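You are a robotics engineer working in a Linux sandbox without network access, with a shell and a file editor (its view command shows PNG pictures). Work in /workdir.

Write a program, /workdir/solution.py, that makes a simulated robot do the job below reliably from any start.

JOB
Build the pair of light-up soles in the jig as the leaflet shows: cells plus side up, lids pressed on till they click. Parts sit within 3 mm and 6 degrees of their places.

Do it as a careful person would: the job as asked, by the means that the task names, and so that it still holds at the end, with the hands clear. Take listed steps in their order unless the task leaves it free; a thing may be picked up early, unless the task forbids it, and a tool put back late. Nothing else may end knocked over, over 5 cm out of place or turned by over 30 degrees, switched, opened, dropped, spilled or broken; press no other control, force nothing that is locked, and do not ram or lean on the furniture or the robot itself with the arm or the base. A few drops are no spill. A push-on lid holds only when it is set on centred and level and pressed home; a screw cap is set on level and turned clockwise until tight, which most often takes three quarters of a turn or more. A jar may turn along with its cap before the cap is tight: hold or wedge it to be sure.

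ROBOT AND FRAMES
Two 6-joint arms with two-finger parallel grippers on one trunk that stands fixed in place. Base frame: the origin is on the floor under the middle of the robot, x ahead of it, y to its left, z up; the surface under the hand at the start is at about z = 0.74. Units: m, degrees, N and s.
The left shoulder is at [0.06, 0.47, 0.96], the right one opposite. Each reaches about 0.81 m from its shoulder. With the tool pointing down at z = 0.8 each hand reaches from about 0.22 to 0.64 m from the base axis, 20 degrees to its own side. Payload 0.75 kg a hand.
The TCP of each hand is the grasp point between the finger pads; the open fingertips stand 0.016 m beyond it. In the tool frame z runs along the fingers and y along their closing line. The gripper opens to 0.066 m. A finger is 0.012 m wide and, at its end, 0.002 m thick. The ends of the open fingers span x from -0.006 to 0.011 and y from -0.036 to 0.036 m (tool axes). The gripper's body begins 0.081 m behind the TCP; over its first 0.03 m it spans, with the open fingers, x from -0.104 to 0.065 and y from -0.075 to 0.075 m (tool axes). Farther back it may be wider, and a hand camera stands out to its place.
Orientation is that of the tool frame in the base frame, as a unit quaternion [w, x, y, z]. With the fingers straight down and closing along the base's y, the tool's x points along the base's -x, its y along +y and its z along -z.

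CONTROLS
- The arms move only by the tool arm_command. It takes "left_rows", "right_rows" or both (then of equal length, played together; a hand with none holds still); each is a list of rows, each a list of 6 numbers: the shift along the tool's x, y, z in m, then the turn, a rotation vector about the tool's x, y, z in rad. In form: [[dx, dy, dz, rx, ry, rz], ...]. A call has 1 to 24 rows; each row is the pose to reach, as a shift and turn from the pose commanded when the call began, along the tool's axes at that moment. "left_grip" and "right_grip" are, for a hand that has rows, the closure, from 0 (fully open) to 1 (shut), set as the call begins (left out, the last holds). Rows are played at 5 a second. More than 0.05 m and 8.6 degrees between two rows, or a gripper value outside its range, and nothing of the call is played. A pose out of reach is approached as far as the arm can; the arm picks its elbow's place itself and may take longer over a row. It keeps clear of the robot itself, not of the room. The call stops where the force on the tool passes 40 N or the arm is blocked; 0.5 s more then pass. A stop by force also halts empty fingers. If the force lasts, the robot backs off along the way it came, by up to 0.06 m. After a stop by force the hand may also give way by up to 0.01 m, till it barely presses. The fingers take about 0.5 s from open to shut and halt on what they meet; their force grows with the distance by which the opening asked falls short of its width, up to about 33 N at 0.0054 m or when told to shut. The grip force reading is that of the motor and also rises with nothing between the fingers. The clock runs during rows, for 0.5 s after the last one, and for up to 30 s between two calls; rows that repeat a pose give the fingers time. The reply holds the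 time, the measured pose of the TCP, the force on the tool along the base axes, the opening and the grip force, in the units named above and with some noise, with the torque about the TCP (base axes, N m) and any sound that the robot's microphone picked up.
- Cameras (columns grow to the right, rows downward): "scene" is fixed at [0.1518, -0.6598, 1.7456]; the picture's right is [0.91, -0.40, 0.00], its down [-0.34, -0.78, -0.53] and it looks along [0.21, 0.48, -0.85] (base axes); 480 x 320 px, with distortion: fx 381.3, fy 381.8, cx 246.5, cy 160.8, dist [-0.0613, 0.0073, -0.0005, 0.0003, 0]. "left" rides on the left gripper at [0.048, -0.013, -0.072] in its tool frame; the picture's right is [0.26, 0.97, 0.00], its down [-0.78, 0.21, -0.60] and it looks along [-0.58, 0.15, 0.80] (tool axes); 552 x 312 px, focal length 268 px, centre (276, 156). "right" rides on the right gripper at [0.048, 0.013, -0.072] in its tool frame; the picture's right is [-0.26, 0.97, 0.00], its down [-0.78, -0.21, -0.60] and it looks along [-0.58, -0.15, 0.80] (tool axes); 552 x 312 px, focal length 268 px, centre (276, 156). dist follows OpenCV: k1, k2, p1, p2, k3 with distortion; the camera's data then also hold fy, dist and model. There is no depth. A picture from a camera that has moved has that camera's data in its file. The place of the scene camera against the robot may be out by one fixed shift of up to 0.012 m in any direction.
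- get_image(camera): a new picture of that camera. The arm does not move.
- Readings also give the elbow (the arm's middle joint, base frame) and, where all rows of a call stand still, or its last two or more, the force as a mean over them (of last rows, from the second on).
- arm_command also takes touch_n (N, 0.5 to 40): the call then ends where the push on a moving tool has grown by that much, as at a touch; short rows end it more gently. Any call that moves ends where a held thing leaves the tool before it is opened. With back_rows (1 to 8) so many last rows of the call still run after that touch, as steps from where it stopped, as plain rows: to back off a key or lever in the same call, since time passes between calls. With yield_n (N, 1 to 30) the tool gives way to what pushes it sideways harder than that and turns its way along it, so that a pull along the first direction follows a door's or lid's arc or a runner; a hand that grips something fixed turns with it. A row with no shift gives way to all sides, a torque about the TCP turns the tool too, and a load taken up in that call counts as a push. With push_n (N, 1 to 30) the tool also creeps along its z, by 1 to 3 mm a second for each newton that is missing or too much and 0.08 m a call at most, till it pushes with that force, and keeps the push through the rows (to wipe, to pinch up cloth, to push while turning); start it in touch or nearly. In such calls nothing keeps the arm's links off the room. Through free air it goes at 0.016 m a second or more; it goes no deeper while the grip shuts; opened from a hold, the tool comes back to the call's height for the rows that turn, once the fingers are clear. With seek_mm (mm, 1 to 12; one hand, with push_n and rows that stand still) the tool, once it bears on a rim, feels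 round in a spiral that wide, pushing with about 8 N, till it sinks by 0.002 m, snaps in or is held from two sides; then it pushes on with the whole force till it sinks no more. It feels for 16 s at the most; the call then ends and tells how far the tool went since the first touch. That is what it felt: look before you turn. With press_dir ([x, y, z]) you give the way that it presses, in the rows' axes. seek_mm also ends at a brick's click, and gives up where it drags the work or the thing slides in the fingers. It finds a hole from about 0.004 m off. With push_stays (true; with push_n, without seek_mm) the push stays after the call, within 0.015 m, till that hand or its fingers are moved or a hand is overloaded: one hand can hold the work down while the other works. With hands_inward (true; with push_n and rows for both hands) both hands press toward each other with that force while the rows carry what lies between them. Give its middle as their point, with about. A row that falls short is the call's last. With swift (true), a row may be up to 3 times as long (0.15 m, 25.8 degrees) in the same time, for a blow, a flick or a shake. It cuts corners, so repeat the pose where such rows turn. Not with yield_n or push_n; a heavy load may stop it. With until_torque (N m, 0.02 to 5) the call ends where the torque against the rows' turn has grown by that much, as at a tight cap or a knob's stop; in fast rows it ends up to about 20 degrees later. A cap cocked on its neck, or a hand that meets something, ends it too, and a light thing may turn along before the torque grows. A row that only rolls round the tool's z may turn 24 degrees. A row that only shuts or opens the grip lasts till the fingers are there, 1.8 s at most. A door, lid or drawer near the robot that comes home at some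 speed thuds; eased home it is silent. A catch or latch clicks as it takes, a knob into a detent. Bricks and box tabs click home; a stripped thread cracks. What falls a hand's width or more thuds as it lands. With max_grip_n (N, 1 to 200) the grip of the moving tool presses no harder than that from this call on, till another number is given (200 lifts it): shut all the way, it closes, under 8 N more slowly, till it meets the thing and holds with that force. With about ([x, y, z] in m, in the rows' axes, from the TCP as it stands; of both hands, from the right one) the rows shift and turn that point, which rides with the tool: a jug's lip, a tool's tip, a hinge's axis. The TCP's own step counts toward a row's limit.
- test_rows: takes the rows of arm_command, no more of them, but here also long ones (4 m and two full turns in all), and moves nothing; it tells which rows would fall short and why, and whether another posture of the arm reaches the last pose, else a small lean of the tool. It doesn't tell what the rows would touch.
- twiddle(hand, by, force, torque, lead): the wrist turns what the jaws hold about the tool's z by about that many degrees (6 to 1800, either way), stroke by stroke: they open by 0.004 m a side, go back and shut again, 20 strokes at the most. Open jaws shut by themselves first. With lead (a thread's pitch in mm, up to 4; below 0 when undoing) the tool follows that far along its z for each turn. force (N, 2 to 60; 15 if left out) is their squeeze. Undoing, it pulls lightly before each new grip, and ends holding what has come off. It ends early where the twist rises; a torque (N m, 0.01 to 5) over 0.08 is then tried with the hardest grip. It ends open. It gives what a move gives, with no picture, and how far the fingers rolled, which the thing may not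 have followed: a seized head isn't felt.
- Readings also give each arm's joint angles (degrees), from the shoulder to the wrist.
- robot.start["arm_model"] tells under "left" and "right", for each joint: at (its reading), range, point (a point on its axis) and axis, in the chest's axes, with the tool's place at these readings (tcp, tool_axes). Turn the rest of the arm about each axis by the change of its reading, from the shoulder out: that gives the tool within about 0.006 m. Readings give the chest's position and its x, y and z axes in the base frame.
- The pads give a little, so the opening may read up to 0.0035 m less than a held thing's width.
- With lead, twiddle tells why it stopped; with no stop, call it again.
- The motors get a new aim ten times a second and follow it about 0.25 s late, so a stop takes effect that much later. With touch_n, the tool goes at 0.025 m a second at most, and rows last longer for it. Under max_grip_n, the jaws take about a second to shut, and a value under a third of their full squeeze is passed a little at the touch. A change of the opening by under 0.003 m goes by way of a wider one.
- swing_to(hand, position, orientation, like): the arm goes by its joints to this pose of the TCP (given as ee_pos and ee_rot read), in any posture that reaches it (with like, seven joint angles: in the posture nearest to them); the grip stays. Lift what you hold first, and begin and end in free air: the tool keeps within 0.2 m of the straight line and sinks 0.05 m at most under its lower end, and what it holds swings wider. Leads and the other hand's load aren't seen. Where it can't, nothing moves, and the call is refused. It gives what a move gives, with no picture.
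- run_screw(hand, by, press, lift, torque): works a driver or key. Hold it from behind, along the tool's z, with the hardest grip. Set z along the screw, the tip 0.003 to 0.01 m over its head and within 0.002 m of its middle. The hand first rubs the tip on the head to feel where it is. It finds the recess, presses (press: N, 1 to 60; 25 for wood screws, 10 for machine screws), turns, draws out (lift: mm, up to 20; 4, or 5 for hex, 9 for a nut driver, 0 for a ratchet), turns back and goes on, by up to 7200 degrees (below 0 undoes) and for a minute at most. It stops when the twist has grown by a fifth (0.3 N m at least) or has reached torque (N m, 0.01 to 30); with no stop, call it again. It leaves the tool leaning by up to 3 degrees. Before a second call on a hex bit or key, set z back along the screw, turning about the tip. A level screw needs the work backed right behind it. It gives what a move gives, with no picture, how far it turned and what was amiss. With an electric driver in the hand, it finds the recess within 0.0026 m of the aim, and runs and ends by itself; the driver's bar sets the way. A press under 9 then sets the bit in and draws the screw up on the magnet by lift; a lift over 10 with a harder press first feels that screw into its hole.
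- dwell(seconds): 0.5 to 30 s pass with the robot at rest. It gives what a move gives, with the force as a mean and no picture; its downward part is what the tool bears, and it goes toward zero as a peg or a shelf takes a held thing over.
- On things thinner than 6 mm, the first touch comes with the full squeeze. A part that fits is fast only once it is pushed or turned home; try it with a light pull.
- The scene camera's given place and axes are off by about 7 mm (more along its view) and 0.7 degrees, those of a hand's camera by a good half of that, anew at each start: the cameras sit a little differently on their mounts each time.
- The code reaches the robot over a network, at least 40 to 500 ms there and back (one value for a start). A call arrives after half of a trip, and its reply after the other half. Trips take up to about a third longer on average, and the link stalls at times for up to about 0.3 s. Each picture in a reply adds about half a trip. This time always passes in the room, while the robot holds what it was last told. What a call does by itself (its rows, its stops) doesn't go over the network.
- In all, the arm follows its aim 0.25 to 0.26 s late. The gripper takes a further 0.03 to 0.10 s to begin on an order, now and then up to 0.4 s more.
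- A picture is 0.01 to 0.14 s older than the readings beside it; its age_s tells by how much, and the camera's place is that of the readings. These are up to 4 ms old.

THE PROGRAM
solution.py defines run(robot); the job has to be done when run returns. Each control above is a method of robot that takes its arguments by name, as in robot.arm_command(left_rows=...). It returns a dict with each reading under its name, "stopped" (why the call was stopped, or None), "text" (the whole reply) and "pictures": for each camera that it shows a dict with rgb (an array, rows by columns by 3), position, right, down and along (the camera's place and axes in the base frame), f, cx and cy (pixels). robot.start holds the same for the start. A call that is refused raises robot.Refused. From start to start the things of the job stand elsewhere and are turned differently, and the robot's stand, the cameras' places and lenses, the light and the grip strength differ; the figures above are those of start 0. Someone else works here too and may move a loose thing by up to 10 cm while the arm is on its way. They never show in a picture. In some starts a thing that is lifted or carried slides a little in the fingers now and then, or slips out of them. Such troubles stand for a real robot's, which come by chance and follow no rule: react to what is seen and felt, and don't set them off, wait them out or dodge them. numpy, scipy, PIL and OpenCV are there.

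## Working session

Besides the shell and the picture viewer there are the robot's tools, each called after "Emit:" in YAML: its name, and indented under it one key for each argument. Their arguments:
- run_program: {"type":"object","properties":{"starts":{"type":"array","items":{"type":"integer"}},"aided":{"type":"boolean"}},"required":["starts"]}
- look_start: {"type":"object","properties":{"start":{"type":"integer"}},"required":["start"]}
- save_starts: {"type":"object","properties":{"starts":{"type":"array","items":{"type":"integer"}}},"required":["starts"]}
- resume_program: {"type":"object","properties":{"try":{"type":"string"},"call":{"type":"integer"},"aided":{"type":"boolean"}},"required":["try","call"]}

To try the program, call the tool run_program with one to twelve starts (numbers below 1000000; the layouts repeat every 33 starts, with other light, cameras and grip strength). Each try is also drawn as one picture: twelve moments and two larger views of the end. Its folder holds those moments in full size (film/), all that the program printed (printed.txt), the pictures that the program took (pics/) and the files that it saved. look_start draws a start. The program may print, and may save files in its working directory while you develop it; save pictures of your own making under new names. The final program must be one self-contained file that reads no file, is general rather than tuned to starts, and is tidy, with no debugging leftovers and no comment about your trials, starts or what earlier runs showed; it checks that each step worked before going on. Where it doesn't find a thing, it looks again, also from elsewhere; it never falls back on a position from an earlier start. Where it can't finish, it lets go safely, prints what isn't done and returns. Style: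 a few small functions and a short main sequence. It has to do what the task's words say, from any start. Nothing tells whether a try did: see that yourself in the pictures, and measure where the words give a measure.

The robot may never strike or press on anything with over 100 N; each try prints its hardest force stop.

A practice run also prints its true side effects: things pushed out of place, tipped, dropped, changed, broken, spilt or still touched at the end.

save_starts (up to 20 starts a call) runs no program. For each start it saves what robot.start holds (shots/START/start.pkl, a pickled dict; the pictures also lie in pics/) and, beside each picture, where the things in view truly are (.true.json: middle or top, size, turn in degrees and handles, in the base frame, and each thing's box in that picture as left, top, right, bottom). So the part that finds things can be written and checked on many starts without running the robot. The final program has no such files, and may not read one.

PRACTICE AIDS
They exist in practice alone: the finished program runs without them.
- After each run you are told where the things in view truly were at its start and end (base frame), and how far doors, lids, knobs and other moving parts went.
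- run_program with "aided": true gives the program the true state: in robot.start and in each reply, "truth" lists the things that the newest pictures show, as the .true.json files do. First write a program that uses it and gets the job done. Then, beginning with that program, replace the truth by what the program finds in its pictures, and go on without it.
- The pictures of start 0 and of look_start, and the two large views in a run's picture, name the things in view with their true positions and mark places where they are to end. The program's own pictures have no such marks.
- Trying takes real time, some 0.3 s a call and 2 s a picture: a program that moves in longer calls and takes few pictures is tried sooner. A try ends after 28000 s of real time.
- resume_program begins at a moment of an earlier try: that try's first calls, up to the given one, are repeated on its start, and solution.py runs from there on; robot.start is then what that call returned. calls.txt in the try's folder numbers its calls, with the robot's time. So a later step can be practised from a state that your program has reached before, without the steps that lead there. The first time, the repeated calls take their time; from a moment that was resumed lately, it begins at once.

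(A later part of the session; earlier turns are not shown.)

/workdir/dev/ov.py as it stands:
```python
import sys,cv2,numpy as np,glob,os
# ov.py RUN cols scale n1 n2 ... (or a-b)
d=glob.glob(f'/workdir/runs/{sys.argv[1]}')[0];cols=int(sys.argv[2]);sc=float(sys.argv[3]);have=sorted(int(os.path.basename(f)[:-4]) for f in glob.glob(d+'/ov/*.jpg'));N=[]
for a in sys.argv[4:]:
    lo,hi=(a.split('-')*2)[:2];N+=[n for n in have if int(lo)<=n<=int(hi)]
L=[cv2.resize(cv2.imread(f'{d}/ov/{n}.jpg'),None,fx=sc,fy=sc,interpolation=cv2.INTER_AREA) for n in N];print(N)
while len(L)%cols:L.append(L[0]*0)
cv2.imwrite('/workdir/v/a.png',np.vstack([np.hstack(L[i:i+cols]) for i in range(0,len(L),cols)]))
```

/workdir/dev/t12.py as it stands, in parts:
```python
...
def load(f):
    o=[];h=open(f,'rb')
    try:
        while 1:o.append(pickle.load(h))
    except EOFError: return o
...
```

```bash
cd /workdir; cat dev/exp3.py dev/devlib.py dev/lg.py dev/why.py dev/mk.sh; ls dev runs | head -150
```

```text
from devlib import *
import traceback
START=int(os.getcwd().split('start')[-1]) if 'start' in os.getcwd() else 0
rng=np.random.default_rng(START)
def bad_release(job,arm,thing):
    if getattr(thing,'teased',0): return False
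    thing.teased=1;a=rng.uniform(0,6.3);r=rng.uniform(1.8,3.5)
    G=pose((r*np.cos(a),r*np.sin(a),0))@thing.goal
    arm.travel(raised(G,thing.depth+50)@inv(arm.hold))
    for h in(22,0):
        job.look(arm);arm.glide(raised(G,thing.depth+h)@inv(arm.hold),free=h>0)
    job.look(arm);log('TEASE',thing.kind,deg(twist(inv(thing.goal)@arm.T@arm.hold)))
    job.let_go(arm,thing.goal,ASKEW);return True
DONE=[]
def flip_once(thing):
    if thing.side in DONE: return False
    DONE.append(thing.side);return True
def main(robot,tease=(),job=None,flip=()):
    if START in flip: sol.flipper=flip_once
    if START in tease: sol.mischief=bad_release
    if job is None: job=Job(R(robot));job.survey();save(job,'survey')
    for kind in ORDER:
        for side in (1,-1):
            if job.fitted(kind,side): continue
            try: job.install(kind,side)
            except Trouble as e: log('TROUBLE',kind,side,e,show=True);job.clear()
            except Exception: log('CRASH',traceback.format_exc()[-700:],show=True);job.clear()
            finally: flush()
            save(job,f'{kind}{side}'.replace(' ',''))
    job.clear()
"""Development wrapper: logging, overlays, checkpoints."""
import sys,pickle,time,os,gzip
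sys.path.insert(0,'/workdir/dev')
import sol
from sol import *
np.set_printoptions(precision=1,suppress=True,linewidth=200)
cv2.setNumThreads(1)
LOG=None
def log(*a,show=False):
    global LOG
    if LOG is None: LOG=open('log.txt','a')
    s=' '.join(f'{x:.2f}' if isinstance(x,float) else str(x) for x in a)
    LOG.write(f'[{R.n} {R.t:.0f}] '+s+'\n');LOG.flush()
    if show: print(s)
class R:
    n=0;t=0;truth={};pic=0;last=None
    def __init__(s,robot): s.r=robot;s.start=robot.start;s.Refused=robot.Refused;s.note(robot.start)
    def note(s,o):
        R.t=o.get('time',R.t) or R.t
        if o.get('truth'): R.truth=o['truth']
    def __getattr__(s,k):
        def f(**a):
            o=getattr(s.r,k)(**a);R.n+=1;s.note(o)
            if k=='get_image' and 'heard' in o['text']: log('REPLY pic',o['text'][-60:])
            if k!='get_image':
                odd=[l for l in o['text'].split('\n') if l and not l.startswith(('time','left_','right_','chest')) and 'joints allow' not in l and not l.startswith('stop')]
                if o['stopped'] or odd: log('REPLY',o['stopped'],odd)
            return o
        return f
def draw(v,shape,M,im,col):
    P=carry(M,shape.points[shape.group!=1][::2]);P=P[P[:,2]>20]
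    for p in v.pixels(P)*2+0.5:
        if abs(p).max()<3000: cv2.circle(im,tuple((p*16).astype(int)),11,col,-1,cv2.LINE_AA,4)
def flush():
    if R.last is None: return
    v,w,n,load,hold=R.last;R.last=None
    if getattr(v,'notes',''): log('pic',n,v.notes)
    im=cv2.resize(np.uint8(v.rgb.clip(0,255))[...,::-1],None,fx=2,fy=2,interpolation=cv2.INTER_CUBIC)
    for t in w.things:
        if t is not v.arm.load: draw(v,t.shape,inv(v.camera)@t.T,im,(0,255,0) if t in getattr(v,'seen',[]) else (255,0,255))
    if v.arm.load: draw(v,v.arm.load.shape,inv(v.arm.mount)@v.arm.hold,im,(0,255,255))
    im=im[::-1,::-1].copy();cv2.putText(im,str(n),(5,25),0,.9,(0,255,255),2)
    os.makedirs('ov',exist_ok=True);cv2.imwrite(f'ov/{n}.jpg',im,[1,88])
def wrap(cls,name,after=None,before=None):
    f=getattr(cls,name)
    def g(s,*a,**k):
        if before: before(s,*a,**k)
        o=f(s,*a,**k)
        if after: after(o,s,*a,**k)
        return o
    setattr(cls,name,g)
def _begin(o,w,v,arm,q): R.last=(v,w,v.n,arm.load,arm.hold)
_pic=Arm.picture
def picture(s):
    flush();p,q=_pic(s);p['n']=R.n;return p,q
Arm.picture=picture
wrap(View,'__init__',lambda o,v,p,*a:setattr(v,'n',p.get('n',0)))
wrap(World,'begin',_begin,lambda *a:flush())
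wrap(Arm,'play',before=lambda *a,**k:flush())
def _obs(o,w,v,t,*a,**k):
    if o: v.seen=getattr(v,'seen',[])+[t]
wrap(World,'observe',_obs)
def deg(d): return np.r_[d[:3],np.degrees(d[3:])]
def werr(A,B): return np.r_[A[:3,3]-B[:3,3],np.degrees(twist(A@inv(B))[3:])]
wrap(Arm,'glide',lambda o,a,T,*x,**k:log('glide',T[:3,3],'err',werr(a.T,T)))
wrap(Arm,'travel',lambda o,a,T,*x,**k:log('travel',a.name,T[:3,3],'err',werr(a.T,T)))
def truth_of(t):
    c=[o for o in R.truth if {'lid':'cell lid','cell':'coin cell'}.get(t.kind,t.kind) in o['name'] and (t.kind not in HANDED or o['name'].startswith('left' if t.side>0 else 'right'))]
    if not c: return None
    at=t.goal if t.seat else t.T
    o=min(c,key=lambda o:norm(np.array(o['centre'][:2])*1000-at[:2,3]));return '<%d %d z%d-%d yaw%d tilt%d>'%(round(o['centre'][0]*1000),round(o['centre'][1]*1000),*np.round(np.array(o['foot_top_z'])*1000-740),o['yaw'],o['tilt'])
def save(job,name):
    r=job.arms[1].robot
    for a in job.arms.values(): a.robot=None
    pickle.dump((job,R.n),gzip.open(f'{name}.pkl.gz','wb',1));log('SAVED',name)
    for a in job.arms.values(): a.robot=r
def restore(path,robot=None):
    job,R.n=pickle.load(gzip.open(path,'rb'))
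    for a in job.arms.values(): a.robot=robot
    return job
sol.log=log
sol.deg=deg;sol.truth_of=truth_of;sol.werr=werr
def note(*a): pickle.dump((R.n,)+a,open('notes.pkl','ab'))
sol.note=note
import sys,re
run=sys.argv[1];a=int(sys.argv[2]) if len(sys.argv)>2 else 0;b=int(sys.argv[3]) if len(sys.argv)>3 else 99999
keys=sys.argv[4] if len(sys.argv)>4 else 'LEG|TRIAL|TEASE|inspect|NUDGE|LOST|TROUBLE|CRASH|REPLY'
import glob
for l in open(glob.glob(f'/workdir/runs/{run}')[0]+'/log.txt'):
    m=re.match(r'\[(\d+) \d+\] (\w+)(.*)',l)
    if not m or not a<=int(m[1])<=b or not re.fullmatch(keys,m[2]): continue
    s=re.sub(r' +',' ',m[3]).replace('[ ','[').replace(' ]',']').replace('. ',' ').replace(' tilt',' t').replace(' yaw',' y').replace(' cushion','').replace('heel light','heel')
    if m[2]=='inspect':
        sh=re.search(r'\[(.*?)\]',s);v=[float(x) for x in sh[1].split()];k=max(range(len(v)),key=v.__getitem__)
        s=s[:sh.start()]+f'{v[0]}/{v[k]}'+s[sh.end():]
    if m[2]=='LEG': s=re.sub(r'\.\d+','',s)
    print(m[1],m[2]+s[:170])
import sys;sys.path.insert(0,'/workdir/dev')
from devlib import *
def why(job,thing,T=None,sink=1.5):
    room,w=job.room,job.world;room.settle(job.jig);H=room.heights(thing);o=grasps(thing.kind,thing.side)
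    T=(thing.T if T is None else T)@o.T
    for side in(1,-1):
        m0=np.degrees(joint_margin(w.joints(side,T)));m1=np.degrees(joint_margin(w.joints(side,raised(T,45))))
        low=-clearance(H[0],T,skin(o.opening));body=clearance(H[1],T,BODY)
        v=np.minimum(np.minimum(m0,m1),0)*3-(low-sink).clip(0)-(6-body).clip(0)
        for k in np.argsort(-v+o.cost*.01)[:3]: print(side,'w%.1f lean%.0f cost%.1f  m0 %.1f m1 %.1f low %.1f body %.1f'%(o.width[k],np.degrees(np.arcsin(o.T[k,2,0])),o.cost[k],m0[k],m1[k],low[k],body[k]),np.degrees(w.joints(side,T[k])))
    return H
def hmap(job,H):
    im=cv2.applyColorMap(np.uint8(np.sqrt((H[0]-TABLE).clip(0,280)/280)*255),cv2.COLORMAP_JET)[::-1,::-1]
    return im[40:340,60:620]
if __name__=='__main__':
    ims=[]
    for run,pk,kind,xy in(('018_start8','cell-1','lid',(665,75)),('018_start22','ballcushion1','ball cushion',(671,140)),('018_start3','midsole1','midsole',(526,-197))):
        job=restore(f'runs/{run}/{pk}.pkl.gz');t=min(job.world.all(kind),key=lambda t:norm(t.T[:2,3]-xy));print(run,t.T[:3,3],t.askew)
        ims.append(hmap(job,why(job,t)))
    ims.append(np.zeros_like(ims[0]))
    cv2.imwrite('v/a.png',np.vstack([np.hstack(ims[:2]),np.hstack(ims[2:])]))
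cat /workdir/dev/src/*.py > /workdir/dev/sol.py
grep -v "#DEV" /workdir/dev/sol.py | sed 's/#FINAL //' > /workdir/dev/final.py
dev:
__pycache__
ba.py
ba2.py
cams.pkl
crops.py
ctrl.py
data.py
devlib.py
ed.py
edge.py
err.pkl
err.py
err2.py
err3.py
exp1.py
exp2.py
exp3.py
exp4.py
fake.py
final.py
fing.pkl
fing.py
init_shapes.py
jigs.pkl
jigs.py
lg.py
lib0.py
mk.sh
mont.py
ov.py
rect.py
shapes.py
shapes0.pkl
show.py
sol.py
src
src_016
src_018
st1.pkl
st2.pkl
t1.py
t10.py
t11.py
t12.py
t2.py
t3.py
t4.py
t5.py
t6.py
t7.py
t8.py
t9.py
top.py
truth.pkl
why.py

runs:
003_start1
004_start0
005_start0
006_start0
006_start1
007_start0
007_start1
007_start14
007_start2
007_start22
007_start6
008_start12
008_start22
008_start6
008_start7
010_start0
010_start1
010_start3
011_start0
011_start6
012_start0
013_start0
014_start0
015_start1
015_start12
016_start1
016_start12
017_start1
017_start12
018_start10
018_start11
018_start22
018_start3
018_start4
018_start8
019_start0
019_start10
019_start13
019_start14
019_start2
019_start22
019_start3
019_start5
019_start6
019_start7
019_start8
019_start9
fake1
fake12
fake5
```

```bash
cd /workdir; python3 dev/lg.py 019_start9 690 900 'LEG|LOST|TRIAL|width|miss|hook|REPLY|glide|travel|TROUBLE' | head -90; grep REPLY runs/019_start*/log.txt | grep -v snap | cut -c1-400
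```

```text
691 TRIAL lid OK proud 1.4 depth 3.5 lift 0.5 [0.9 -1.6 1.3 -0.5 -0.3 0.3] <378 76 z28-38 y101 t0> 
694 travel left [353.4 61.3 832.7] err [2.7 -0.1 2.9 0.2 -0.7 0.]
698 travel left [383.7 112.6 822.9] err [0.2 -0.4 3.8 0.1 -0.6 0.]
700 travel left [395.3 53.2 829.9] err [2 2.3 0.6 1 -0.3 0.2]
702 travel left [375.9 78.6 846.4] err [3.5 -0.4 1.8 0.1 -0.7 -0.1]
705 glide [376 78.6 815.4] err [0.6 -0 1.4 0.1 -0.5 0.3]
708 glide [376.1 78.6 791.4] err [0.8 -2.7 2.6 -0.5 -0.4 -0.2]
709 REPLY None ['heard: snap']
710 LEG lid -1 -1 True 25 -0 [373 -31 764] cost 0
711 travel left [320 470 930.] err [-0.6 1.5 5 -0.3 -0.5 -0.5]
713 travel right [229.7 -229.3 822.1] err [1.7 0.7 1.6 0.1 -0.6 0.4]
715 glide [229.8 -229.1 790.1] err [0.6 2.3 0.7 -0.1 -0.2 -0.2]
717 glide [229.8 -229 762.1] err [0.6 2.5 2.9 0.1 -0.1 -0.1]
717 miss [-1 -2.4 -2.9] 2.93
720 glide [229.4 -230.7 760.3] err [2.1 2.4 4.7 0.3 -0.1 0.3]
720 miss [0.9 -1.9 -3.] 2.96
723 glide [228.3 -231.5 758.5] err [2.8 2.5 6.9 0.4 -0.2 0.3]
723 miss [0.8 -1.3 -3.4] 3.39
726 glide [227.4 -231.6 756.7] err [3.1 2.5 9.1 0.2 -0.2 0.]
726 miss [0.6 -0.7 -3.8] 3.77
729 glide [226.8 -231.9 754.9] err [3.1 2.2 10 0.2 -0.2 0.1]
729 miss [0.4 -0 -2.8] 2.82
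732 glide [226.6 -231.5 753.2] err [1.4 1.5 11.6 -0.1 0.1 -0.5]
732 miss [-0.8 1.7 -2.8] 2.80
735 width 0.10 25.29 <238 -229 z0-9 y-53 t0>
736 LOST lid <238 -229 z0-9 y-53 t0>
738 travel right [240.5 -251.3 931.6] err [2.6 2.3 17.7 0.8 -0.9 0.3]
740 travel right [255.5 -228.2 804.6] err [-0.1 -0.2 14.2 -0.2 0.4 -0.1]
744 travel right [219.3 -213.8 804.5] err [3.2 2.1 13.9 0.2 -0.4 0.5]
746 travel right [246.2 -207.1 802.2] err [1.6 3.3 11.9 0.2 -0.1 0.7]
747 LEG lid -1 -1 True 25 -0 [373 -31 764] cost 0
750 travel right [229.3 -229.5 822.1] err [2.2 2.7 11 0.1 -0.2 0.4]
752 glide [229.4 -229.5 790.1] err [2.4 3.8 11.3 0.2 -0 -0.]
754 glide [229.3 -229.4 762.1] err [2.3 3.6 12.8 0.3 -0.1 0.3]
754 miss [0.2 -4.5 -12.8] 12.82
757 glide [228 -231.9 760.3] err [2.2 3.5 12.4 0.4 -0.3 0.1]
757 miss [0.1 -1.7 -10.5] 10.56
760 glide [227.5 -232.7 758.4] err [2.8 3.8 12 0.4 -0.2 0.1]
760 miss [0.4 -1.3 -8.4] 8.44
763 glide [226.7 -233.3 756.6] err [2.5 3 12.7 0.3 -0.3 0.3]
763 miss [0.3 0.2 -7.3] 7.29
766 glide [226.6 -233.1 754.8] err [1.8 4.3 12.3 0.3 -0.2 -0.]
766 miss [-1.2 -0.6 -5.1] 5.08
769 glide [227.1 -233.7 753.] err [2.8 2.6 11.4 -0.2 -0.4 0.5]
769 miss [1.4 0.8 -2.4] 2.43
771 width 24.20 25.30 <237 -229 z0-10 y-54 t1>
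776 travel right [373.3 -35.9 844.1] err [-1 1.4 12.4 -0.3 0.9 0.3]
778 glide [373.3 -36 813.1] err [1 2.7 13 0.2 -0 0.1]
780 glide [373.3 -36 789.1] err [1 3.4 13 0.3 -0.1 0.5]
780 hook [-1 0 0.] [6.3 -0.9 14.1 -0 -12.3 0.5]
782 TRIAL lid no proud 11.9 depth 3.5 lift 0.0 [0.2 -3.1 11.8 -0.1 -0.6 0.2] <379 -28 z37-47 y63 t1> 
784 travel right [372.8 -35.7 844.1] err [0.9 2 13.7 0.3 -0.2 0.4]
786 glide [372.9 -35.8 813.1] err [-0.7 2.3 12.9 0.2 0.1 0.2]
788 glide [372.8 -35.8 789.1] err [0.2 3 13.2 0.2 0.2 0.3]
788 hook [-1 0.3 0.] [5.8 -0.8 14.3 -2.9 -11.8 0.3]
790 TRIAL lid no proud 10.9 depth 3.5 lift 0.0 [0.2 -2.4 10.8 0.1 -0.3 0.2] <378 -27 z36-46 y63 t1> 
792 travel right [373.4 -35.7 844.1] err [1.9 1.5 12.2 0.1 0.1 0.3]
794 glide [373.4 -35.9 813.1] err [0.7 3 14.1 0.2 0.1 0.4]
796 glide [373.4 -36 789.1] err [1.3 4.3 13.8 0.4 0 0.3]
796 hook [-1 0 0.] [7.2 -1.3 15 0.1 -12.4 0.3]
798 TRIAL lid no proud 10.7 depth 3.5 lift 0.0 [0.4 -2.4 10.6 0 -0.2 0.3] <379 -27 z36-46 y63 t1> 
800 travel right [372.9 -35.8 844.1] err [1.9 3.6 13.2 0.3 0.1 0.2]
802 glide [373.1 -35.8 813.2] err [-0.2 3.8 12.6 0.2 0.3 0.6]
804 glide [373 -35.9 789.2] err [0.8 2.7 11 -0.2 0.1 0.2]
804 hook [-1 0.3 0.] [5.3 -1.4 12.1 -3 -11.4 0.2]
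806 TRIAL lid no proud 9.7 depth 3.5 lift 0.0 [0.5 -2 9.6 -0.1 -0.3 0.3] <378 -27 z35-45 y63 t1> 
810 travel right [231.2 -230.8 819.1] err [2.4 5.9 15.2 0.7 -0.3 -0.]
812 glide [231.1 -230.8 786.1] err [3.3 3.1 13.2 0.2 -0.2 0.2]
814 glide [231.1 -230.8 763.1] err [3.1 3 12 0.3 -0.2 0.3]
816 LEG lid -1 -1 True 25 -0 [373 -31 764] cost 0
819 travel right [236.7 -233.2 822.1] err [1.2 3.9 12.1 0.5 -0 0.1]
821 glide [237.3 -233.9 790.1] err [2.1 2.6 12.7 0.4 -0.1 0.4]
823 glide [237.2 -233.8 762.1] err [2.3 3.8 12.7 0.4 -0.1 -0.]
823 miss [3.8 2.7 -12.6] 12.67
826 glide [235.9 -236.4 760.3] err [2.3 4.1 12.3 0.5 -0.2 0.3]
826 miss [1.8 1.1 -10.5] 10.56
829 glide [235.5 -237.3 758.4] err [2.3 5 12.6 0.4 -0.1 0.2]
829 miss [1.7 0.6 -9.] 9.05
832 glide [235 -238.5 756.6] err [2.4 4.1 11.8 0.3 0 0.4]
832 miss [-0.2 0.1 -6.4] 6.43
835 glide [235 -238.4 754.8] err [1.8 3.2 11.9 0.4 -0 0.4]
835 miss [-0.9 -0.6 -4.8] 4.77
838 glide [235.5 -237.7 753.] err [2.4 4.1 12.4 0.3 0 -0.3]
838 miss [0.5 0.5 -3.4] 3.43
841 width 0.00 25.29 <242 -227 z0-9 y-56 t0>
842 LOST lid <242 -227 z0-9 y-56 t0>
844 travel right [257.6 -233.1 931.6] err [-1.2 4.1 16.4 0.9 -0.2 0.3]
846 travel right [246 -209.5 804.5] err [0.4 0.6 12 -0.3 0.1 0.6]
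850 travel right [261.3 -237.2 803.5] err [-0.2 3.6 13.2 0.3 0.8 -0.]
854 travel right [220.8 -236.2 806.4] err [4.2 5.4 16.5 0.9 -0.5 -0.3]
runs/019_start22/log.txt:[150 270] REPLY stopped in row 12 (right hand): the held thing left the tool; the commanded pose is now the measured one []
runs/019_start22/log.txt:[811 1405] REPLY stopped in row 2 (left hand): the held thing left the tool; the commanded pose is now the measured one []
runs/019_start5/log.txt:[723 1282] REPLY None ['right hand out of reach, approached as far as the arm can: row 5 (row 5: joint 2 at its end (1 is at the shoulder); short by 0.003 m and 0.0 degrees)']
```

```bash
cd /workdir; ls runs/019_start9 | head -30; sed -n 714,738p runs/019_start9/calls.txt | cut -c1-300; grep -rh "joints allow" runs/*/printed.txt runs/*/log.txt 2>/dev/null | head -5; python3 - <<'E'
import pickle,numpy as np
np.set_printoptions(precision=1,suppress=True,linewidth=200)
f=open('/workdir/runs/019_start9/notes.pkl','rb')
while True:
    try: n=pickle.load(f)
    except EOFError: break
    if n[1]=='glide' and 700<n[0]<790: print(n[0],n[2],n[3],'goal',np.degrees(n[4]),'aim-q',np.degrees(n[6]-n[7]),'goal-q',np.degrees(n[4]-n[7]))
E
```

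```text
ballcushion-1.pkl.gz
ballcushion1.pkl.gz
calls.txt
cell-1.pkl.gz
cell1.pkl.gz
film
film.png
heellight-1.pkl.gz
heellight1.pkl.gz
lid-1.pkl.gz
lid1.pkl.gz
log.txt
midsole-1.pkl.gz
midsole1.pkl.gz
notes.pkl
outsole-1.pkl.gz
outsole1.pkl.gz
ov
pics
printed.txt
shank-1.pkl.gz
shank1.pkl.gz
solution.py
survey.pkl.gz
toecushion-1.pkl.gz
toecushion1.pkl.gz
714 1114.8 s get_image
715 1117.5 s arm_command
716 1117.6 s get_image
717 1120.1 s arm_command
718 1122.0 s arm_command
719 1122.1 s get_image
720 1125.0 s arm_command
721 1126.9 s arm_command
722 1127.0 s get_image
723 1130.2 s arm_command
724 1132.1 s arm_command
725 1132.2 s get_image
726 1135.6 s arm_command
727 1137.4 s arm_command
728 1137.6 s get_image
729 1140.9 s arm_command
730 1142.8 s arm_command
731 1142.9 s get_image
732 1146.5 s arm_command
733 1148.3 s arm_command
734 1149.8 s arm_command
735 1150.0 s get_image
736 1151.7 s arm_command
737 1153.7 s arm_command
738 1156.6 s arm_command
left joints allow a turn about the tool's z of: [200.0, -140.0]
chest axes: [[1.0, 0.0, 0.0], [0.0, 1.0, 0.0], [0.0, 0.0, 1.0]] dict_keys(['stopped', 'text', 'time', 'left_ee_pos', 'left_ee_rot', 'left_wrist_force', 'left_mean force', 'left_wrist_torque', 'left_gripper_width', 'left_grasp_force', 'left_joint angles', 'left_elbow', 'right_ee_pos', 'right_ee_rot', 'right_wrist_force', 'right_mean force', 'right_wrist_torque', 'right_gripper_width', 'right_grasp_force', 'right_joint angles', 'right_elbow', "left joints allow a turn about the tool's z of", 'chest position', 'chest axes', 'truth', 'pictures'])
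[1 3] REPLY None ["right joints allow a turn about the tool's z of: [170.0, -170.0]"]
[2 6] REPLY None ["left joints allow a turn about the tool's z of: [170.0, -170.0]"]
[3 8] REPLY None ["left joints allow a turn about the tool's z of: [150.0, -190.0]"]
705 1 True goal [ -50.7   37.4   83.     0.1   56.2 -138.8] aim-q [ 0.1  0.5  0.3 -0.7 -0.3  0.7] goal-q [ 0.1  0.3 -0.2 -0.6  0.3  0.7]
708 1 False goal [ -50.6   39.9   83.6   -0.1   53.1 -138.6] aim-q [ 0.1  0.6  0.1 -0.3 -0.1  0.2] goal-q [ 0.1  0.2  0.2  0.   0.3 -0.1]
715 -1 True goal [ 55.1  13.2 132.4   1.1  32.5 -85.8] aim-q [-0.3  0.6  0.3  0.7 -0.1 -1.1] goal-q [-0.3 -0.1  0.5  0.4 -0.3 -0.9]
717 -1 False goal [ 55.2  18.5 132.7   1.   26.9 -85.5] aim-q [-0.4  1.1  0.5  0.3 -0.6 -0.9] goal-q [-0.2  0.4  0.4  0.1 -0.6 -0.4]
720 -1 False goal [ 55.   18.7 133.    1.   26.3 -85.8] aim-q [-0.1  1.4  0.6 -0.3 -0.9  0.2] goal-q [ 0.1  0.7  0.5 -0.1 -0.9  0.4]
723 -1 False goal [ 55.1  18.9 133.3   1.   25.8 -85.5] aim-q [ 0.1  1.8  0.6 -0.3 -1.2  0.6] goal-q [ 0.2  1.1  0.5 -0.2 -1.2  0.7]
726 -1 False goal [ 55.3  19.2 133.5   0.9  25.4 -85.4] aim-q [ 0.   2.2  0.7  0.1 -1.8 -0.1] goal-q [ 0.2  1.5  0.6  0.1 -1.8  0.1]
729 -1 False goal [ 55.3  19.5 133.6   0.9  24.9 -85.1] aim-q [ 0.1  2.4  0.7  0.1 -1.9  0.1] goal-q [ 0.2  1.7  0.6  0.1 -2.   0.2]
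732 -1 False goal [ 55.4  19.8 133.5   0.9  24.6 -85.1] aim-q [-0.   2.7  0.7  0.2 -2.7 -0.4] goal-q [ 0.1  2.   0.5 -0.1 -2.7 -0.3]
752 -1 True goal [ 55.2  13.1 132.5   1.1  32.3 -92.4] aim-q [-0.1  2.2  1.3  0.  -2.5  0. ] goal-q [ 0.   1.5  1.2 -0.2 -2.5  0.2]
754 -1 False goal [ 55.2  18.4 132.9   0.9  26.7 -92.3] aim-q [-0.1  2.8  0.9 -0.4 -2.5  0.3] goal-q [ 0.   2.1  0.8 -0.2 -2.5  0.5]
757 -1 False goal [ 55.1  18.5 133.5   0.9  26.  -92.4] aim-q [-0.2  2.8  0.7 -0.1 -2.3 -0. ] goal-q [-0.   2.1  0.6 -0.1 -2.3  0.1]
760 -1 False goal [ 55.1  18.7 133.7   0.9  25.5 -92.6] aim-q [-0.1  2.7  0.8 -0.1 -2.3  0. ] goal-q [ 0.   2.   0.7 -0.1 -2.3  0.3]
763 -1 False goal [ 55.2  19.  133.9   0.9  25.  -93.1] aim-q [-0.1  2.9  0.6 -0.  -2.3 -0.1] goal-q [ 0.   2.2  0.5  0.1 -2.3  0.3]
766 -1 False goal [ 55.2  19.4 133.9   0.9  24.7 -93.2] aim-q [-0.3  2.7  0.9  0.3 -2.5 -0.3] goal-q [-0.2  2.1  0.8 -0.1 -2.5 -0.1]
769 -1 False goal [ 55.1  19.7 133.9   0.8  24.3 -93.7] aim-q [-0.3  2.6  0.8  0.5 -2.5 -0.8] goal-q [-0.1  1.9  0.7  0.8 -2.5 -0.3]
778 -1 True goal [ 51.2  39.8  78.6  11.6  50.4 138.2] aim-q [-0.2  1.2  1.5  0.4 -2.  -0.9] goal-q [-0.1  0.8  1.3  0.1 -1.9 -0.3]
780 -1 False goal [ 51.2  42.1  79.4  12.3  47.2 137.4] aim-q [-0.2  1.3  1.4  0.5 -1.9 -0.5] goal-q [-0.1  0.9  1.2  0.1 -1.8  0.1]
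786 -1 True goal [ 52.3  38.8  80.5   8.3  47.5 141. ] aim-q [-0.3  1.5  1.1  0.4 -1.8 -0.7] goal-q [-0.1  1.   0.8 -0.1 -1.7 -0.1]
788 -1 False goal [ 52.3  41.2  81.1   8.6  44.5 140.7] aim-q [-0.2  1.4  1.3  0.  -2.1 -0.3] goal-q [-0.1  1.   1.1 -0.2 -2.   0.2]
```

```bash
cd /workdir; grep -n "SAVED heellight-1" runs/019_start0/log.txt runs/019_start2/log.txt; python3 dev/lg.py 019_start0 560 1200 'LEG|LOST|TRIAL|width|PLUS|TURN|NUDGE|TROUBLE|inspect' | head -70
```

```text
runs/019_start0/log.txt:565:[461 912] SAVED heellight-1
runs/019_start2/log.txt:605:[491 850] SAVED heellight-1
563 NUDGE cell [-0.3 -1 -0.] 0.05 2.00 3
572 inspect cell 7.4/8.1 [-0.1 0 4.4 -0.2 -0 -0.1] proud 4.41 <327 28 z21-24 y136 t180>
581 NUDGE cell [-0.7 -0.7 -0.] 0.09 2.00 6
590 inspect cell 7.4/8.1 [0 -0 4.4 -0.1 -0.2 0.] proud 4.44 <327 28 z21-24 y136 t180>
599 NUDGE cell [-0.3 -1 -0.] 0.13 2.00 9
609 inspect cell 7.4/7.8 [-0 -0 4.4 -0.2 -0.1 -34.7] proud 4.42 <327 28 z21-24 y135 t180>
609 TROUBLE cell 1 the cell is out of reach
612 TROUBLE cell -1 the cell is out of reach
614 TROUBLE lid 1 the cell must go in first
616 TROUBLE lid -1 the cell must go in first
```

```bash
cd /workdir; python3 dev/lg.py 019_start2 600 1400 'LEG|LOST|TRIAL|width|PLUS|TURN|NUDGE|TROUBLE|inspect' | head -90
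```

```text
606 inspect cell 8.6/8.6 [-0.6 -0.4 -0 -1.4 0.8 0.] proud None <391 -258 z0-3 y111 t180>
609 PLUS -0.045141004 <391 -258 z0-3 y111 t180>
612 PLUS 0.022710739 <391 -258 z0-3 y111 t180>
616 PLUS -0.026346117 <391 -258 z0-3 y111 t180>
616 TURN -1 -42.00 [380 -415 748.4]
619 LOST cell <376 -24 z21-24 y117 t180>
632 inspect cell 8.0/8.0 [0.2 -0.5 -0.1 -1.3 -0.8 0.] proud None <391 -258 z0-3 y111 t180>
635 PLUS -0.036146622 <391 -258 z0-3 y111 t180>
638 PLUS 0.028714184 <391 -258 z0-3 y111 t180>
642 PLUS -0.042131044 <391 -258 z0-3 y111 t180>
642 TURN -1 -42.00 [300 -390 748.4]
645 LOST cell <376 -24 z21-24 y117 t180>
658 inspect cell 8.0/8.0 [-0.6 0 -0.1 -0.4 1.4 0.] proud None <391 -258 z0-3 y111 t180>
661 PLUS -0.046000347 <391 -258 z0-3 y111 t180>
664 PLUS -0.031654697 <391 -258 z0-3 y111 t180>
668 PLUS -0.061677035 <391 -258 z0-3 y111 t180>
668 TURN -1 -42.00 [300 -390 748.4]
671 LOST cell <376 -24 z21-24 y117 t180>
684 inspect cell 8.2/8.2 [0.5 -0.5 -0.2 -1 -0.9 -0.] proud None <391 -258 z0-3 y111 t180>
687 PLUS -0.032585926 <391 -258 z0-3 y111 t180>
690 PLUS 0.057535555 <391 -258 z0-3 y111 t180>
694 PLUS -0.035550766 <391 -258 z0-3 y111 t180>
694 TURN -1 -42.00 [300 -390 748.4]
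697 LOST cell <376 -24 z21-24 y117 t180>
710 inspect cell 8.4/8.4 [0.2 -0.3 0.1 -1.3 -0.9 -0.] proud None <391 -258 z0-3 y111 t180>
713 PLUS -0.04891866 <391 -258 z0-3 y111 t180>
716 PLUS 0.039142143 <391 -258 z0-3 y111 t180>
720 PLUS -0.016568448 <391 -258 z0-3 y111 t180>
720 TURN -1 -42.00 [300 -390 748.4]
723 LOST cell <376 -24 z21-24 y117 t180>
736 inspect cell 8.3/8.3 [0.4 0.4 -0.1 1.3 -1.4 0.] proud None <391 -258 z0-3 y111 t180>
739 PLUS -0.037908398 <391 -258 z0-3 y111 t180>
742 PLUS 0.109456435 <391 -258 z0-3 y111 t180>
746 PLUS -0.049488608 <391 -258 z0-3 y111 t180>
746 TURN -1 -42.00 [340 -415 748.4]
749 LOST cell <376 -24 z21-24 y117 t180>
762 inspect cell 7.8/7.8 [0.3 -0.6 -0 -0.5 -0 0.] proud None <391 -258 z0-3 y111 t180>
765 PLUS -0.032853596 <391 -258 z0-3 y111 t180>
768 PLUS 0.083377644 <391 -258 z0-3 y111 t180>
772 PLUS -0.041990947 <391 -258 z0-3 y111 t180>
772 TURN -1 -42.00 [340 -415 748.4]
775 LOST cell <376 -24 z21-24 y117 t180>
788 inspect cell 8.2/8.2 [0.6 -0.1 0.1 0.3 -1.5 0.] proud None <391 -258 z0-3 y111 t180>
791 PLUS -0.034419436 <391 -258 z0-3 y111 t180>
794 PLUS 0.08732725 <391 -258 z0-3 y111 t180>
798 PLUS -0.031073239 <391 -258 z0-3 y111 t180>
798 TURN -1 -42.00 [340 -415 748.4]
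801 LOST cell <376 -24 z21-24 y117 t180>
814 inspect cell 8.1/8.1 [-0.7 -0.2 0.1 -0.6 1.3 -0.] proud None <391 -258 z0-3 y111 t180>
817 PLUS -0.056854486 <391 -258 z0-3 y111 t180>
820 PLUS 0.03399337 <391 -258 z0-3 y111 t180>
824 PLUS -0.024678072 <391 -258 z0-3 y111 t180>
824 TURN -1 -42.00 [380 -415 748.4]
827 LOST cell <376 -24 z21-24 y117 t180>
840 inspect cell 7.9/7.9 [-0.5 -0.3 0.1 0 1 -0.] proud None <391 -258 z0-3 y111 t180>
843 PLUS -0.041060716 <391 -258 z0-3 y111 t180>
846 PLUS -0.03972152 <391 -258 z0-3 y111 t180>
850 PLUS -0.03152629 <391 -258 z0-3 y111 t180>
850 TURN -1 -42.00 [340 -415 748.4]
853 LOST cell <376 -24 z21-24 y117 t180>
866 inspect cell 8.0/8.0 [0.5 -0.3 0.1 -0.5 -0.9 -0.] proud None <391 -258 z0-3 y111 t180>
869 PLUS -0.04174285 <391 -258 z0-3 y111 t180>
872 PLUS 0.079786636 <391 -258 z0-3 y111 t180>
876 PLUS -0.033262495 <391 -258 z0-3 y111 t180>
876 TURN -1 -42.00 [360 -365 748.4]
879 LOST cell <376 -24 z21-24 y117 t180>
892 inspect cell 8.2/8.2 [0.3 -0.2 0.2 -1.1 -1.4 -0.] proud None <391 -258 z0-3 y111 t180>
895 PLUS -0.033843014 <391 -258 z0-3 y111 t180>
898 PLUS 0.10170646 <391 -258 z0-3 y111 t180>
902 PLUS -0.023424637 <391 -258 z0-3 y111 t180>
902 TURN -1 -42.00 [340 -415 748.4]
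905 LOST cell <376 -24 z21-24 y117 t180>
918 inspect cell 8.3/8.3 [0.3 0.4 0.3 1.4 -0.8 -0.] proud None <391 -258 z0-3 y111 t180>
921 PLUS -0.063387305 <391 -258 z0-3 y111 t180>
924 PLUS 0.08753065 <391 -258 z0-3 y111 t180>
928 PLUS -0.05628636 <391 -258 z0-3 y111 t180>
928 TURN -1 -42.00 [360 -365 748.4]
931 LOST cell <376 -24 z21-24 y117 t180>
944 inspect cell 8.0/8.0 [0.5 0.4 0.1 0.8 -0.7 0.] proud None <391 -258 z0-3 y111 t180>
944 TROUBLE cell -1 the cell won't go in
947 LEG lid 1 1 True 25 6 [371 -25 765] cost 0
958 width 24.00 25.29 <268 148 z0-10 y160 t1>
968 TRIAL lid OK proud 0.7 depth 3.5 lift 0.4 [0 -1.1 0.6 -0.1 -0.3 0.5] <377 -24 z26-36 y-82 t0> 
977 inspect lid 8.8/8.8 [0.4 -0.4 1.2 -0.9 -0.5 -0.] proud 1.37 <377 -24 z26-36 y-74 t0>
986 TROUBLE lid -1 the cell must go in first
```

```bash
cd /workdir; python3 dev/lg.py 019_start0 461 565 'LEG|LOST|TRIAL|width|PLUS|TURN|NUDGE|TROUBLE|inspect'; echo; python3 dev/lg.py 019_start2 491 622 'LEG|LOST|TRIAL|width|PLUS|TURN|NUDGE|TROUBLE|inspect|miss'; python3 dev/lg.py 019_start2 616 620 'pic|travel'; grep -h PLUS runs/019_start*/log.txt | awk '{print $4, $7,$9}' | sort -k2,3 | tr '\n' ';'
```

```text
461 inspect heel 7.9/7.9 [-0.4 -1.3 0.3 -2.3 0.6 0.] proud 1.19 <326 -76 z12-29 y91 t0>
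464 PLUS 0.6500085 <404 410 z16-19 y-89 t0>
464 TURN 1 36.00 [480 435 748.4]
472 width 19.00 19.78 <405 410 z16-19 y-88 t1>
480 LOST cell <470 417 z0-3 y34 t180>
492 inspect cell 8.5/8.5 [-0.1 -0.2 0 -0.7 1.9 0.] proud None <470 417 z0-3 y34 t180>
495 PLUS 0.21343423 <470 417 z0-3 y34 t180>
499 PLUS 0.1934456 <470 417 z0-3 y34 t180>
503 PLUS 0.46836418 <470 417 z0-3 y34 t180>
503 LEG cell 1 1 True 19 -0 [327 28 761.] cost 1
512 width 18.60 19.78 <471 417 z0-3 y34 t180>
521 TRIAL cell no proud 8.7 depth 7.5 lift 7.9 [-1.8 1.9 7.5 0.8 -7 0.2] <330 29 z29-33 y135 t179> unlevelled
528 TRIAL cell OK proud 7.8 depth 7.5 lift 7.9 [-1.1 -0.4 7.7 0.3 0.2 0.3] <327 28 z28-35 y136 t172> unlevelled
539 inspect cell 6.9/7.2 [-0.1 -0.4 4.6 -3.1 0.9 -0.] proud 5.25 <327 28 z21-24 y136 t180>
547 NUDGE cell [-1 0.1 0.] 0.26 2.00 0
557 inspect cell 7.0/7.9 [0.1 -0.5 4.5 -0.3 -0.1 -0.] proud 4.54 <327 28 z21-24 y136 t180>
563 NUDGE cell [-0.3 -1 -0.] 0.05 2.00 3

491 inspect heel 8.0/8.0 [-0 0.3 0.2 0.5 -0 -0.5] proud 0.39 <375 -127 z12-29 y89 t0>
496 PLUS 0.64461654 <556 334 z16-19 y-103 t0>
496 TURN 1 36.00 [340 210 748.4]
503 miss [-2.3 0.6 -0.2] -1.21
505 width 18.80 19.78 <558 332 z16-20 y-103 t3>
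513 LOST cell <357 221 z0-3 y-3 t180>
525 inspect cell 8.4/8.4 [0.4 0.3 -0.8 2 -0.8 -0.] proud None <357 221 z0-3 y-3 t180>
528 PLUS -0.11842066 <357 221 z0-3 y-3 t180>
531 PLUS 0.44402805 <357 221 z0-3 y-3 t180>
531 LEG cell 1 1 True 19 6 [371 -24 761.] cost 1
537 miss [-0.8 -0.2 -2.] 1.93
540 miss [0.6 -0.7 -1.8] 1.83
543 miss [0.3 0.4 -1.7] 1.71
545 width 18.50 19.78 <360 224 z0-3 y-2 t180>
554 TRIAL cell OK proud 9.5 depth 7.5 lift 7.7 [1.1 -0.1 8.1 -6.8 4.8 -0.1] <377 -23 z29-32 y117 t179> unlevelled
564 inspect cell 7.4/7.4 [0 -0.4 -0.5 -0.4 -0.8 -0.] proud -0.45 <376 -24 z21-24 y117 t180>
566 PLUS -0.22890694 <376 -24 z21-24 y117 t180>
568 PLUS -0.12322714 <376 -24 z21-24 y117 t180>
570 PLUS 0.32662535 <376 -24 z21-24 y117 t180>
570 TROUBLE cell 1 the cell shows no plus
576 PLUS 0.64509636 <526 -428 z16-19 y-93 t0>
576 TURN -1 36.00 [380 -240 748.4]
583 miss [-0.9 0.3 -1.3] 0.54
585 width 18.60 19.78 <526 -428 z16-19 y-93 t1>
593 LOST cell <391 -258 z0-3 y111 t180>
606 inspect cell 8.6/8.6 [-0.6 -0.4 -0 -1.4 0.8 0.] proud None <391 -258 z0-3 y111 t180>
609 PLUS -0.045141004 <391 -258 z0-3 y111 t180>
612 PLUS 0.022710739 <391 -258 z0-3 y111 t180>
616 PLUS -0.026346117 <391 -258 z0-3 y111 t180>
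616 TURN -1 -42.00 [380 -415 748.4]
619 LOST cell <376 -24 z21-24 y117 t180>
616 pic 616 jig:0.76/87/0 midsole:0.99/35/0 heel:0.62/54/1 cell:0.81/41/0
618 travel right [385.8 -264.6 816.8] err [-0.4 0.3 1 0.1 0.3 -0.3]
619 pic 619 jig:0.65/147/1 midsole:0.93/33/1 heel:0.67/72/0 midsole:0.99/17/0 heel:0.80/76/0
0.7053395 z0-3 tilt0>;-0.016568448 z0-3 tilt180>;-0.023424637 z0-3 tilt180>;-0.024678072 z0-3 tilt180>;-0.026346117 z0-3 tilt180>;-0.031073239 z0-3 tilt180>;-0.03152629 z0-3 tilt180>;-0.031654697 z0-3 tilt180>;-0.032585926 z0-3 tilt180>;-0.032853596 z0-3 tilt180>;-0.033262495 z0-3 tilt180>;-0.033843014 z0-3 tilt180>;-0.034419436 z0-3 tilt180>;-0.035550766 z0-3 tilt180>;-0.036146622 z0-3 tilt180>;-0.037908398 z0-3 tilt180>;-0.03972152 z0-3 tilt180>;-0.041060716 z0-3 tilt180>;-0.04174285 z0-3 tilt180>;-0.041990947 z0-3 tilt180>;-0.042131044 z0-3 tilt180>;-0.045141004 z0-3 tilt180>;-0.046000347 z0-3 tilt180>;-0.04891866 z0-3 tilt180>;-0.049488608 z0-3 tilt180>;-0.05628636 z0-3 tilt180>;-0.056854486 z0-3 tilt180>;-0.061677035 z0-3 tilt180>;-0.063387305 z0-3 tilt180>;-0.11842066 z0-3 tilt180>;0.022710739 z0-3 tilt180>;0.028714184 z0-3 tilt180>;0.03399337 z0-3 tilt180>;0.039142143 z0-3 tilt180>;0.057535555 z0-3 tilt180>;0.079786636 z0-3 tilt180>;0.083377644 z0-3 tilt180>;0.08732725 z0-3 tilt180>;0.08753065 z0-3 tilt180>;0.10170646 z0-3 tilt180>;0.109456435 z0-3 tilt180>;0.1934456 z0-3 tilt180>;0.21343423 z0-3 tilt180>;0.44402805 z0-3 tilt180>;0.46836418 z0-3 tilt180>;0.56462324 z16-19 tilt0>;0.57329875 z16-19 tilt0>;0.59296924 z16-19 tilt0>;0.59492195 z16-19 tilt0>;0.6174298 z16-19 tilt0>;0.6378955 z16-19 tilt0>;0.64461654 z16-19 tilt0>;0.64509636 z16-19 tilt0>;0.6500085 z16-19 tilt0>;0.6573624 z16-19 tilt0>;0.6640079 z16-19 tilt0>;0.6704279 z16-19 tilt0>;0.68721914 z16-19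 tilt0>;0.689921 z16-19 tilt0>;0.6914174 z16-19 tilt0>;0.69660366 z16-19 tilt0>;0.6974499 z16-19 tilt0>;0.7079044 z16-19 tilt0>;0.7106623 z16-19 tilt0>;0.72501135 z16-19 tilt0>;0.7332766 z16-19 tilt0>;0.77198535 z16-19 tilt0>;0.28063685 z21-24 tilt0>;0.28559667 z21-24 tilt0>;0.34153494 z21-24 tilt0>;0.37615663 z21-24 tilt0>;0.42607766 z21-24 tilt0>;0.4924975 z21-24 tilt0>;0.517477 z21-24 tilt0>;0.580239 z21-24 tilt0>;0.60796154 z21-24 tilt0>;0.6170946 z21-24 tilt0>;0.74345446 z21-24 tilt0>;0.7507839 z21-24 tilt0>;0.77441376 z21-24 tilt0>;0.7767256 z21-24 tilt0>;0.7774472 z21-24 tilt0>;0.77976555 z21-24 tilt0>;0.78830695 z21-24 tilt0>;0.80422926 z21-24 tilt0>;0.80568624 z21-24 tilt0>;0.83345497 z21-24 tilt0>;-0.12322714 z21-24 tilt180>;-0.22890694 z21-24 tilt180>;0.32662535 z21-24 tilt180>;
```

```bash
cd /workdir; python3 dev/lg.py 019_start3 30 200 'LEG|LOST|TROUBLE' | head -8; python3 dev/ov.py 019_start2 2 0.7 619 531 570 612; grep -n "outsole:0.9./5" runs/019_start3/log.txt | head -3
```

```text
89 LEG outsole 1 1 True 62 6 [531 221 747] cost 0
122 LEG outsole -1 1 False 2 24 [420 385 740.] cost 3
126 LOST outsole <584 6 z0-14 y93 t0>
139 LEG outsole -1 1 False 2 24 [420 360 740.] cost 3
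146 LOST outsole <584 6 z0-14 y93 t0>
159 LEG outsole -1 1 False 2 24 [420 360 740.] cost 3
163 LOST outsole <584 6 z0-14 y93 t0>
176 LEG outsole -1 1 False 2 24 [420 360 740.] cost 3
[619, 531, 570, 612]
138:[126 215] pic 126  jig:0.90/51/0 outsole:0.97/55/0
141:[129 218] pic 129  jig:0.97/202/1 outsole:0.98/55/0 outsole:0.97/239/0 ball cushion:0.98/120/0
179:[163 268] pic 163  jig:0.89/50/0 outsole:0.97/50/0
```

View /workdir/v/a.png

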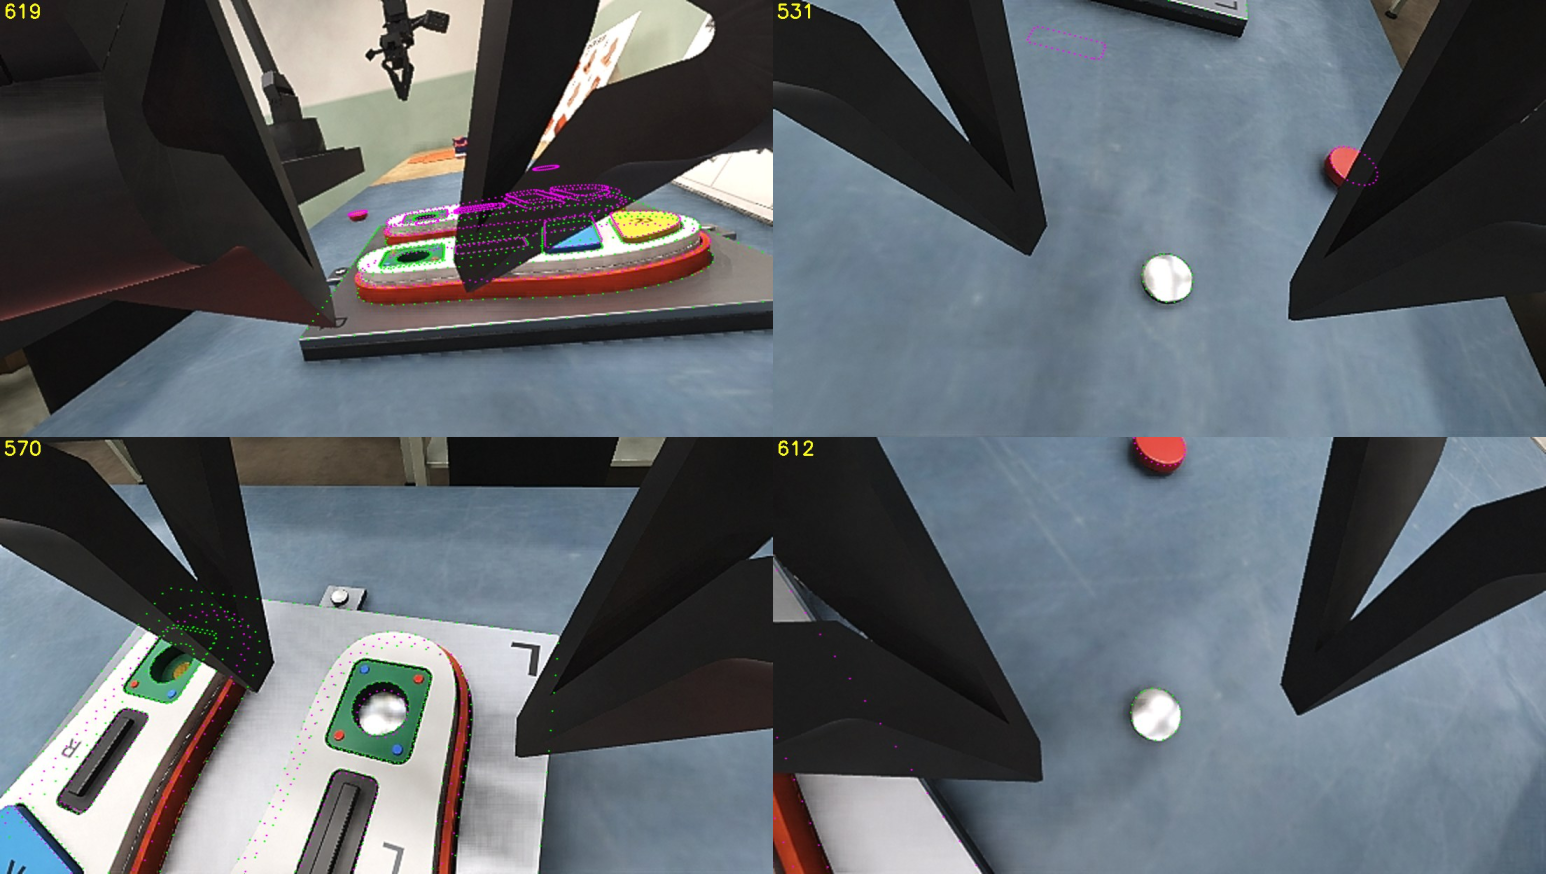

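```bash
cd /workdir; ls runs/019_start2/pics | sed -n '1,3p;200,203p'; cat runs/019_start2/pics/$(ls runs/019_start2/pics | grep json | sed -n 100p); cat dev/t11.py | head -30; cat dev/ov.py
```

```text
000_left.json
000_left.png
000_right.json
267_right.png
269_right.json
269_right.png
273_right.json
{"position": [0.4806, -0.134, 0.9282], "right": [-0.0918, -0.9824, -0.1624], "down": [-0.9417, 0.0327, 0.3347], "along": [-0.3235, 0.1836, -0.9283], "f": 267.7, "cx": 276.0, "cy": 156.0, "age_s": 0.044}import sys,glob
sys.path.insert(0,'/workdir/dev')
from devlib import *
np.set_printoptions(precision=2)
for f in sorted(glob.glob(f'runs/017_*/out.pkl')):
    O=pickle.load(open(f,'rb'));print(f)
    g=np.array([o[3] for o in O]).reshape(6,5,4,6);q=np.array([o[4] for o in O]).reshape(6,5,4,6)
    e=np.degrees(q-g);c=(forward(1,q)-forward(1,g))[...,:3,3]
    for p in range(6 if '12' in f else 2):
        print(p,np.degrees(g[p,0,0]).round())
        for k in range(5): print('   ',k,' | '.join(' '.join('%5.2f'%x for x in e[p,k,:,j]) for j in(1,2,4)),' z',' '.join('%4.1f'%x for x in c[p,k,:,2]))
import sys,cv2,numpy as np,glob,os
# ov.py RUN cols scale n1 n2 ... (or a-b)
d=glob.glob(f'/workdir/runs/{sys.argv[1]}')[0];cols=int(sys.argv[2]);sc=float(sys.argv[3]);have=sorted(int(os.path.basename(f)[:-4]) for f in glob.glob(d+'/ov/*.jpg'));N=[]
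for a in sys.argv[4:]:
    lo,hi=(a.split('-')*2)[:2];N+=[n for n in have if int(lo)<=n<=int(hi)]
L=[cv2.resize(cv2.imread(f'{d}/ov/{n}.jpg'),None,fx=sc,fy=sc,interpolation=cv2.INTER_AREA) for n in N];print(N)
while len(L)%cols:L.append(L[0]*0)
cv2.imwrite('/workdir/v/a.png',np.vstack([np.hstack(L[i:i+cols]) for i in range(0,len(L),cols)]))
```

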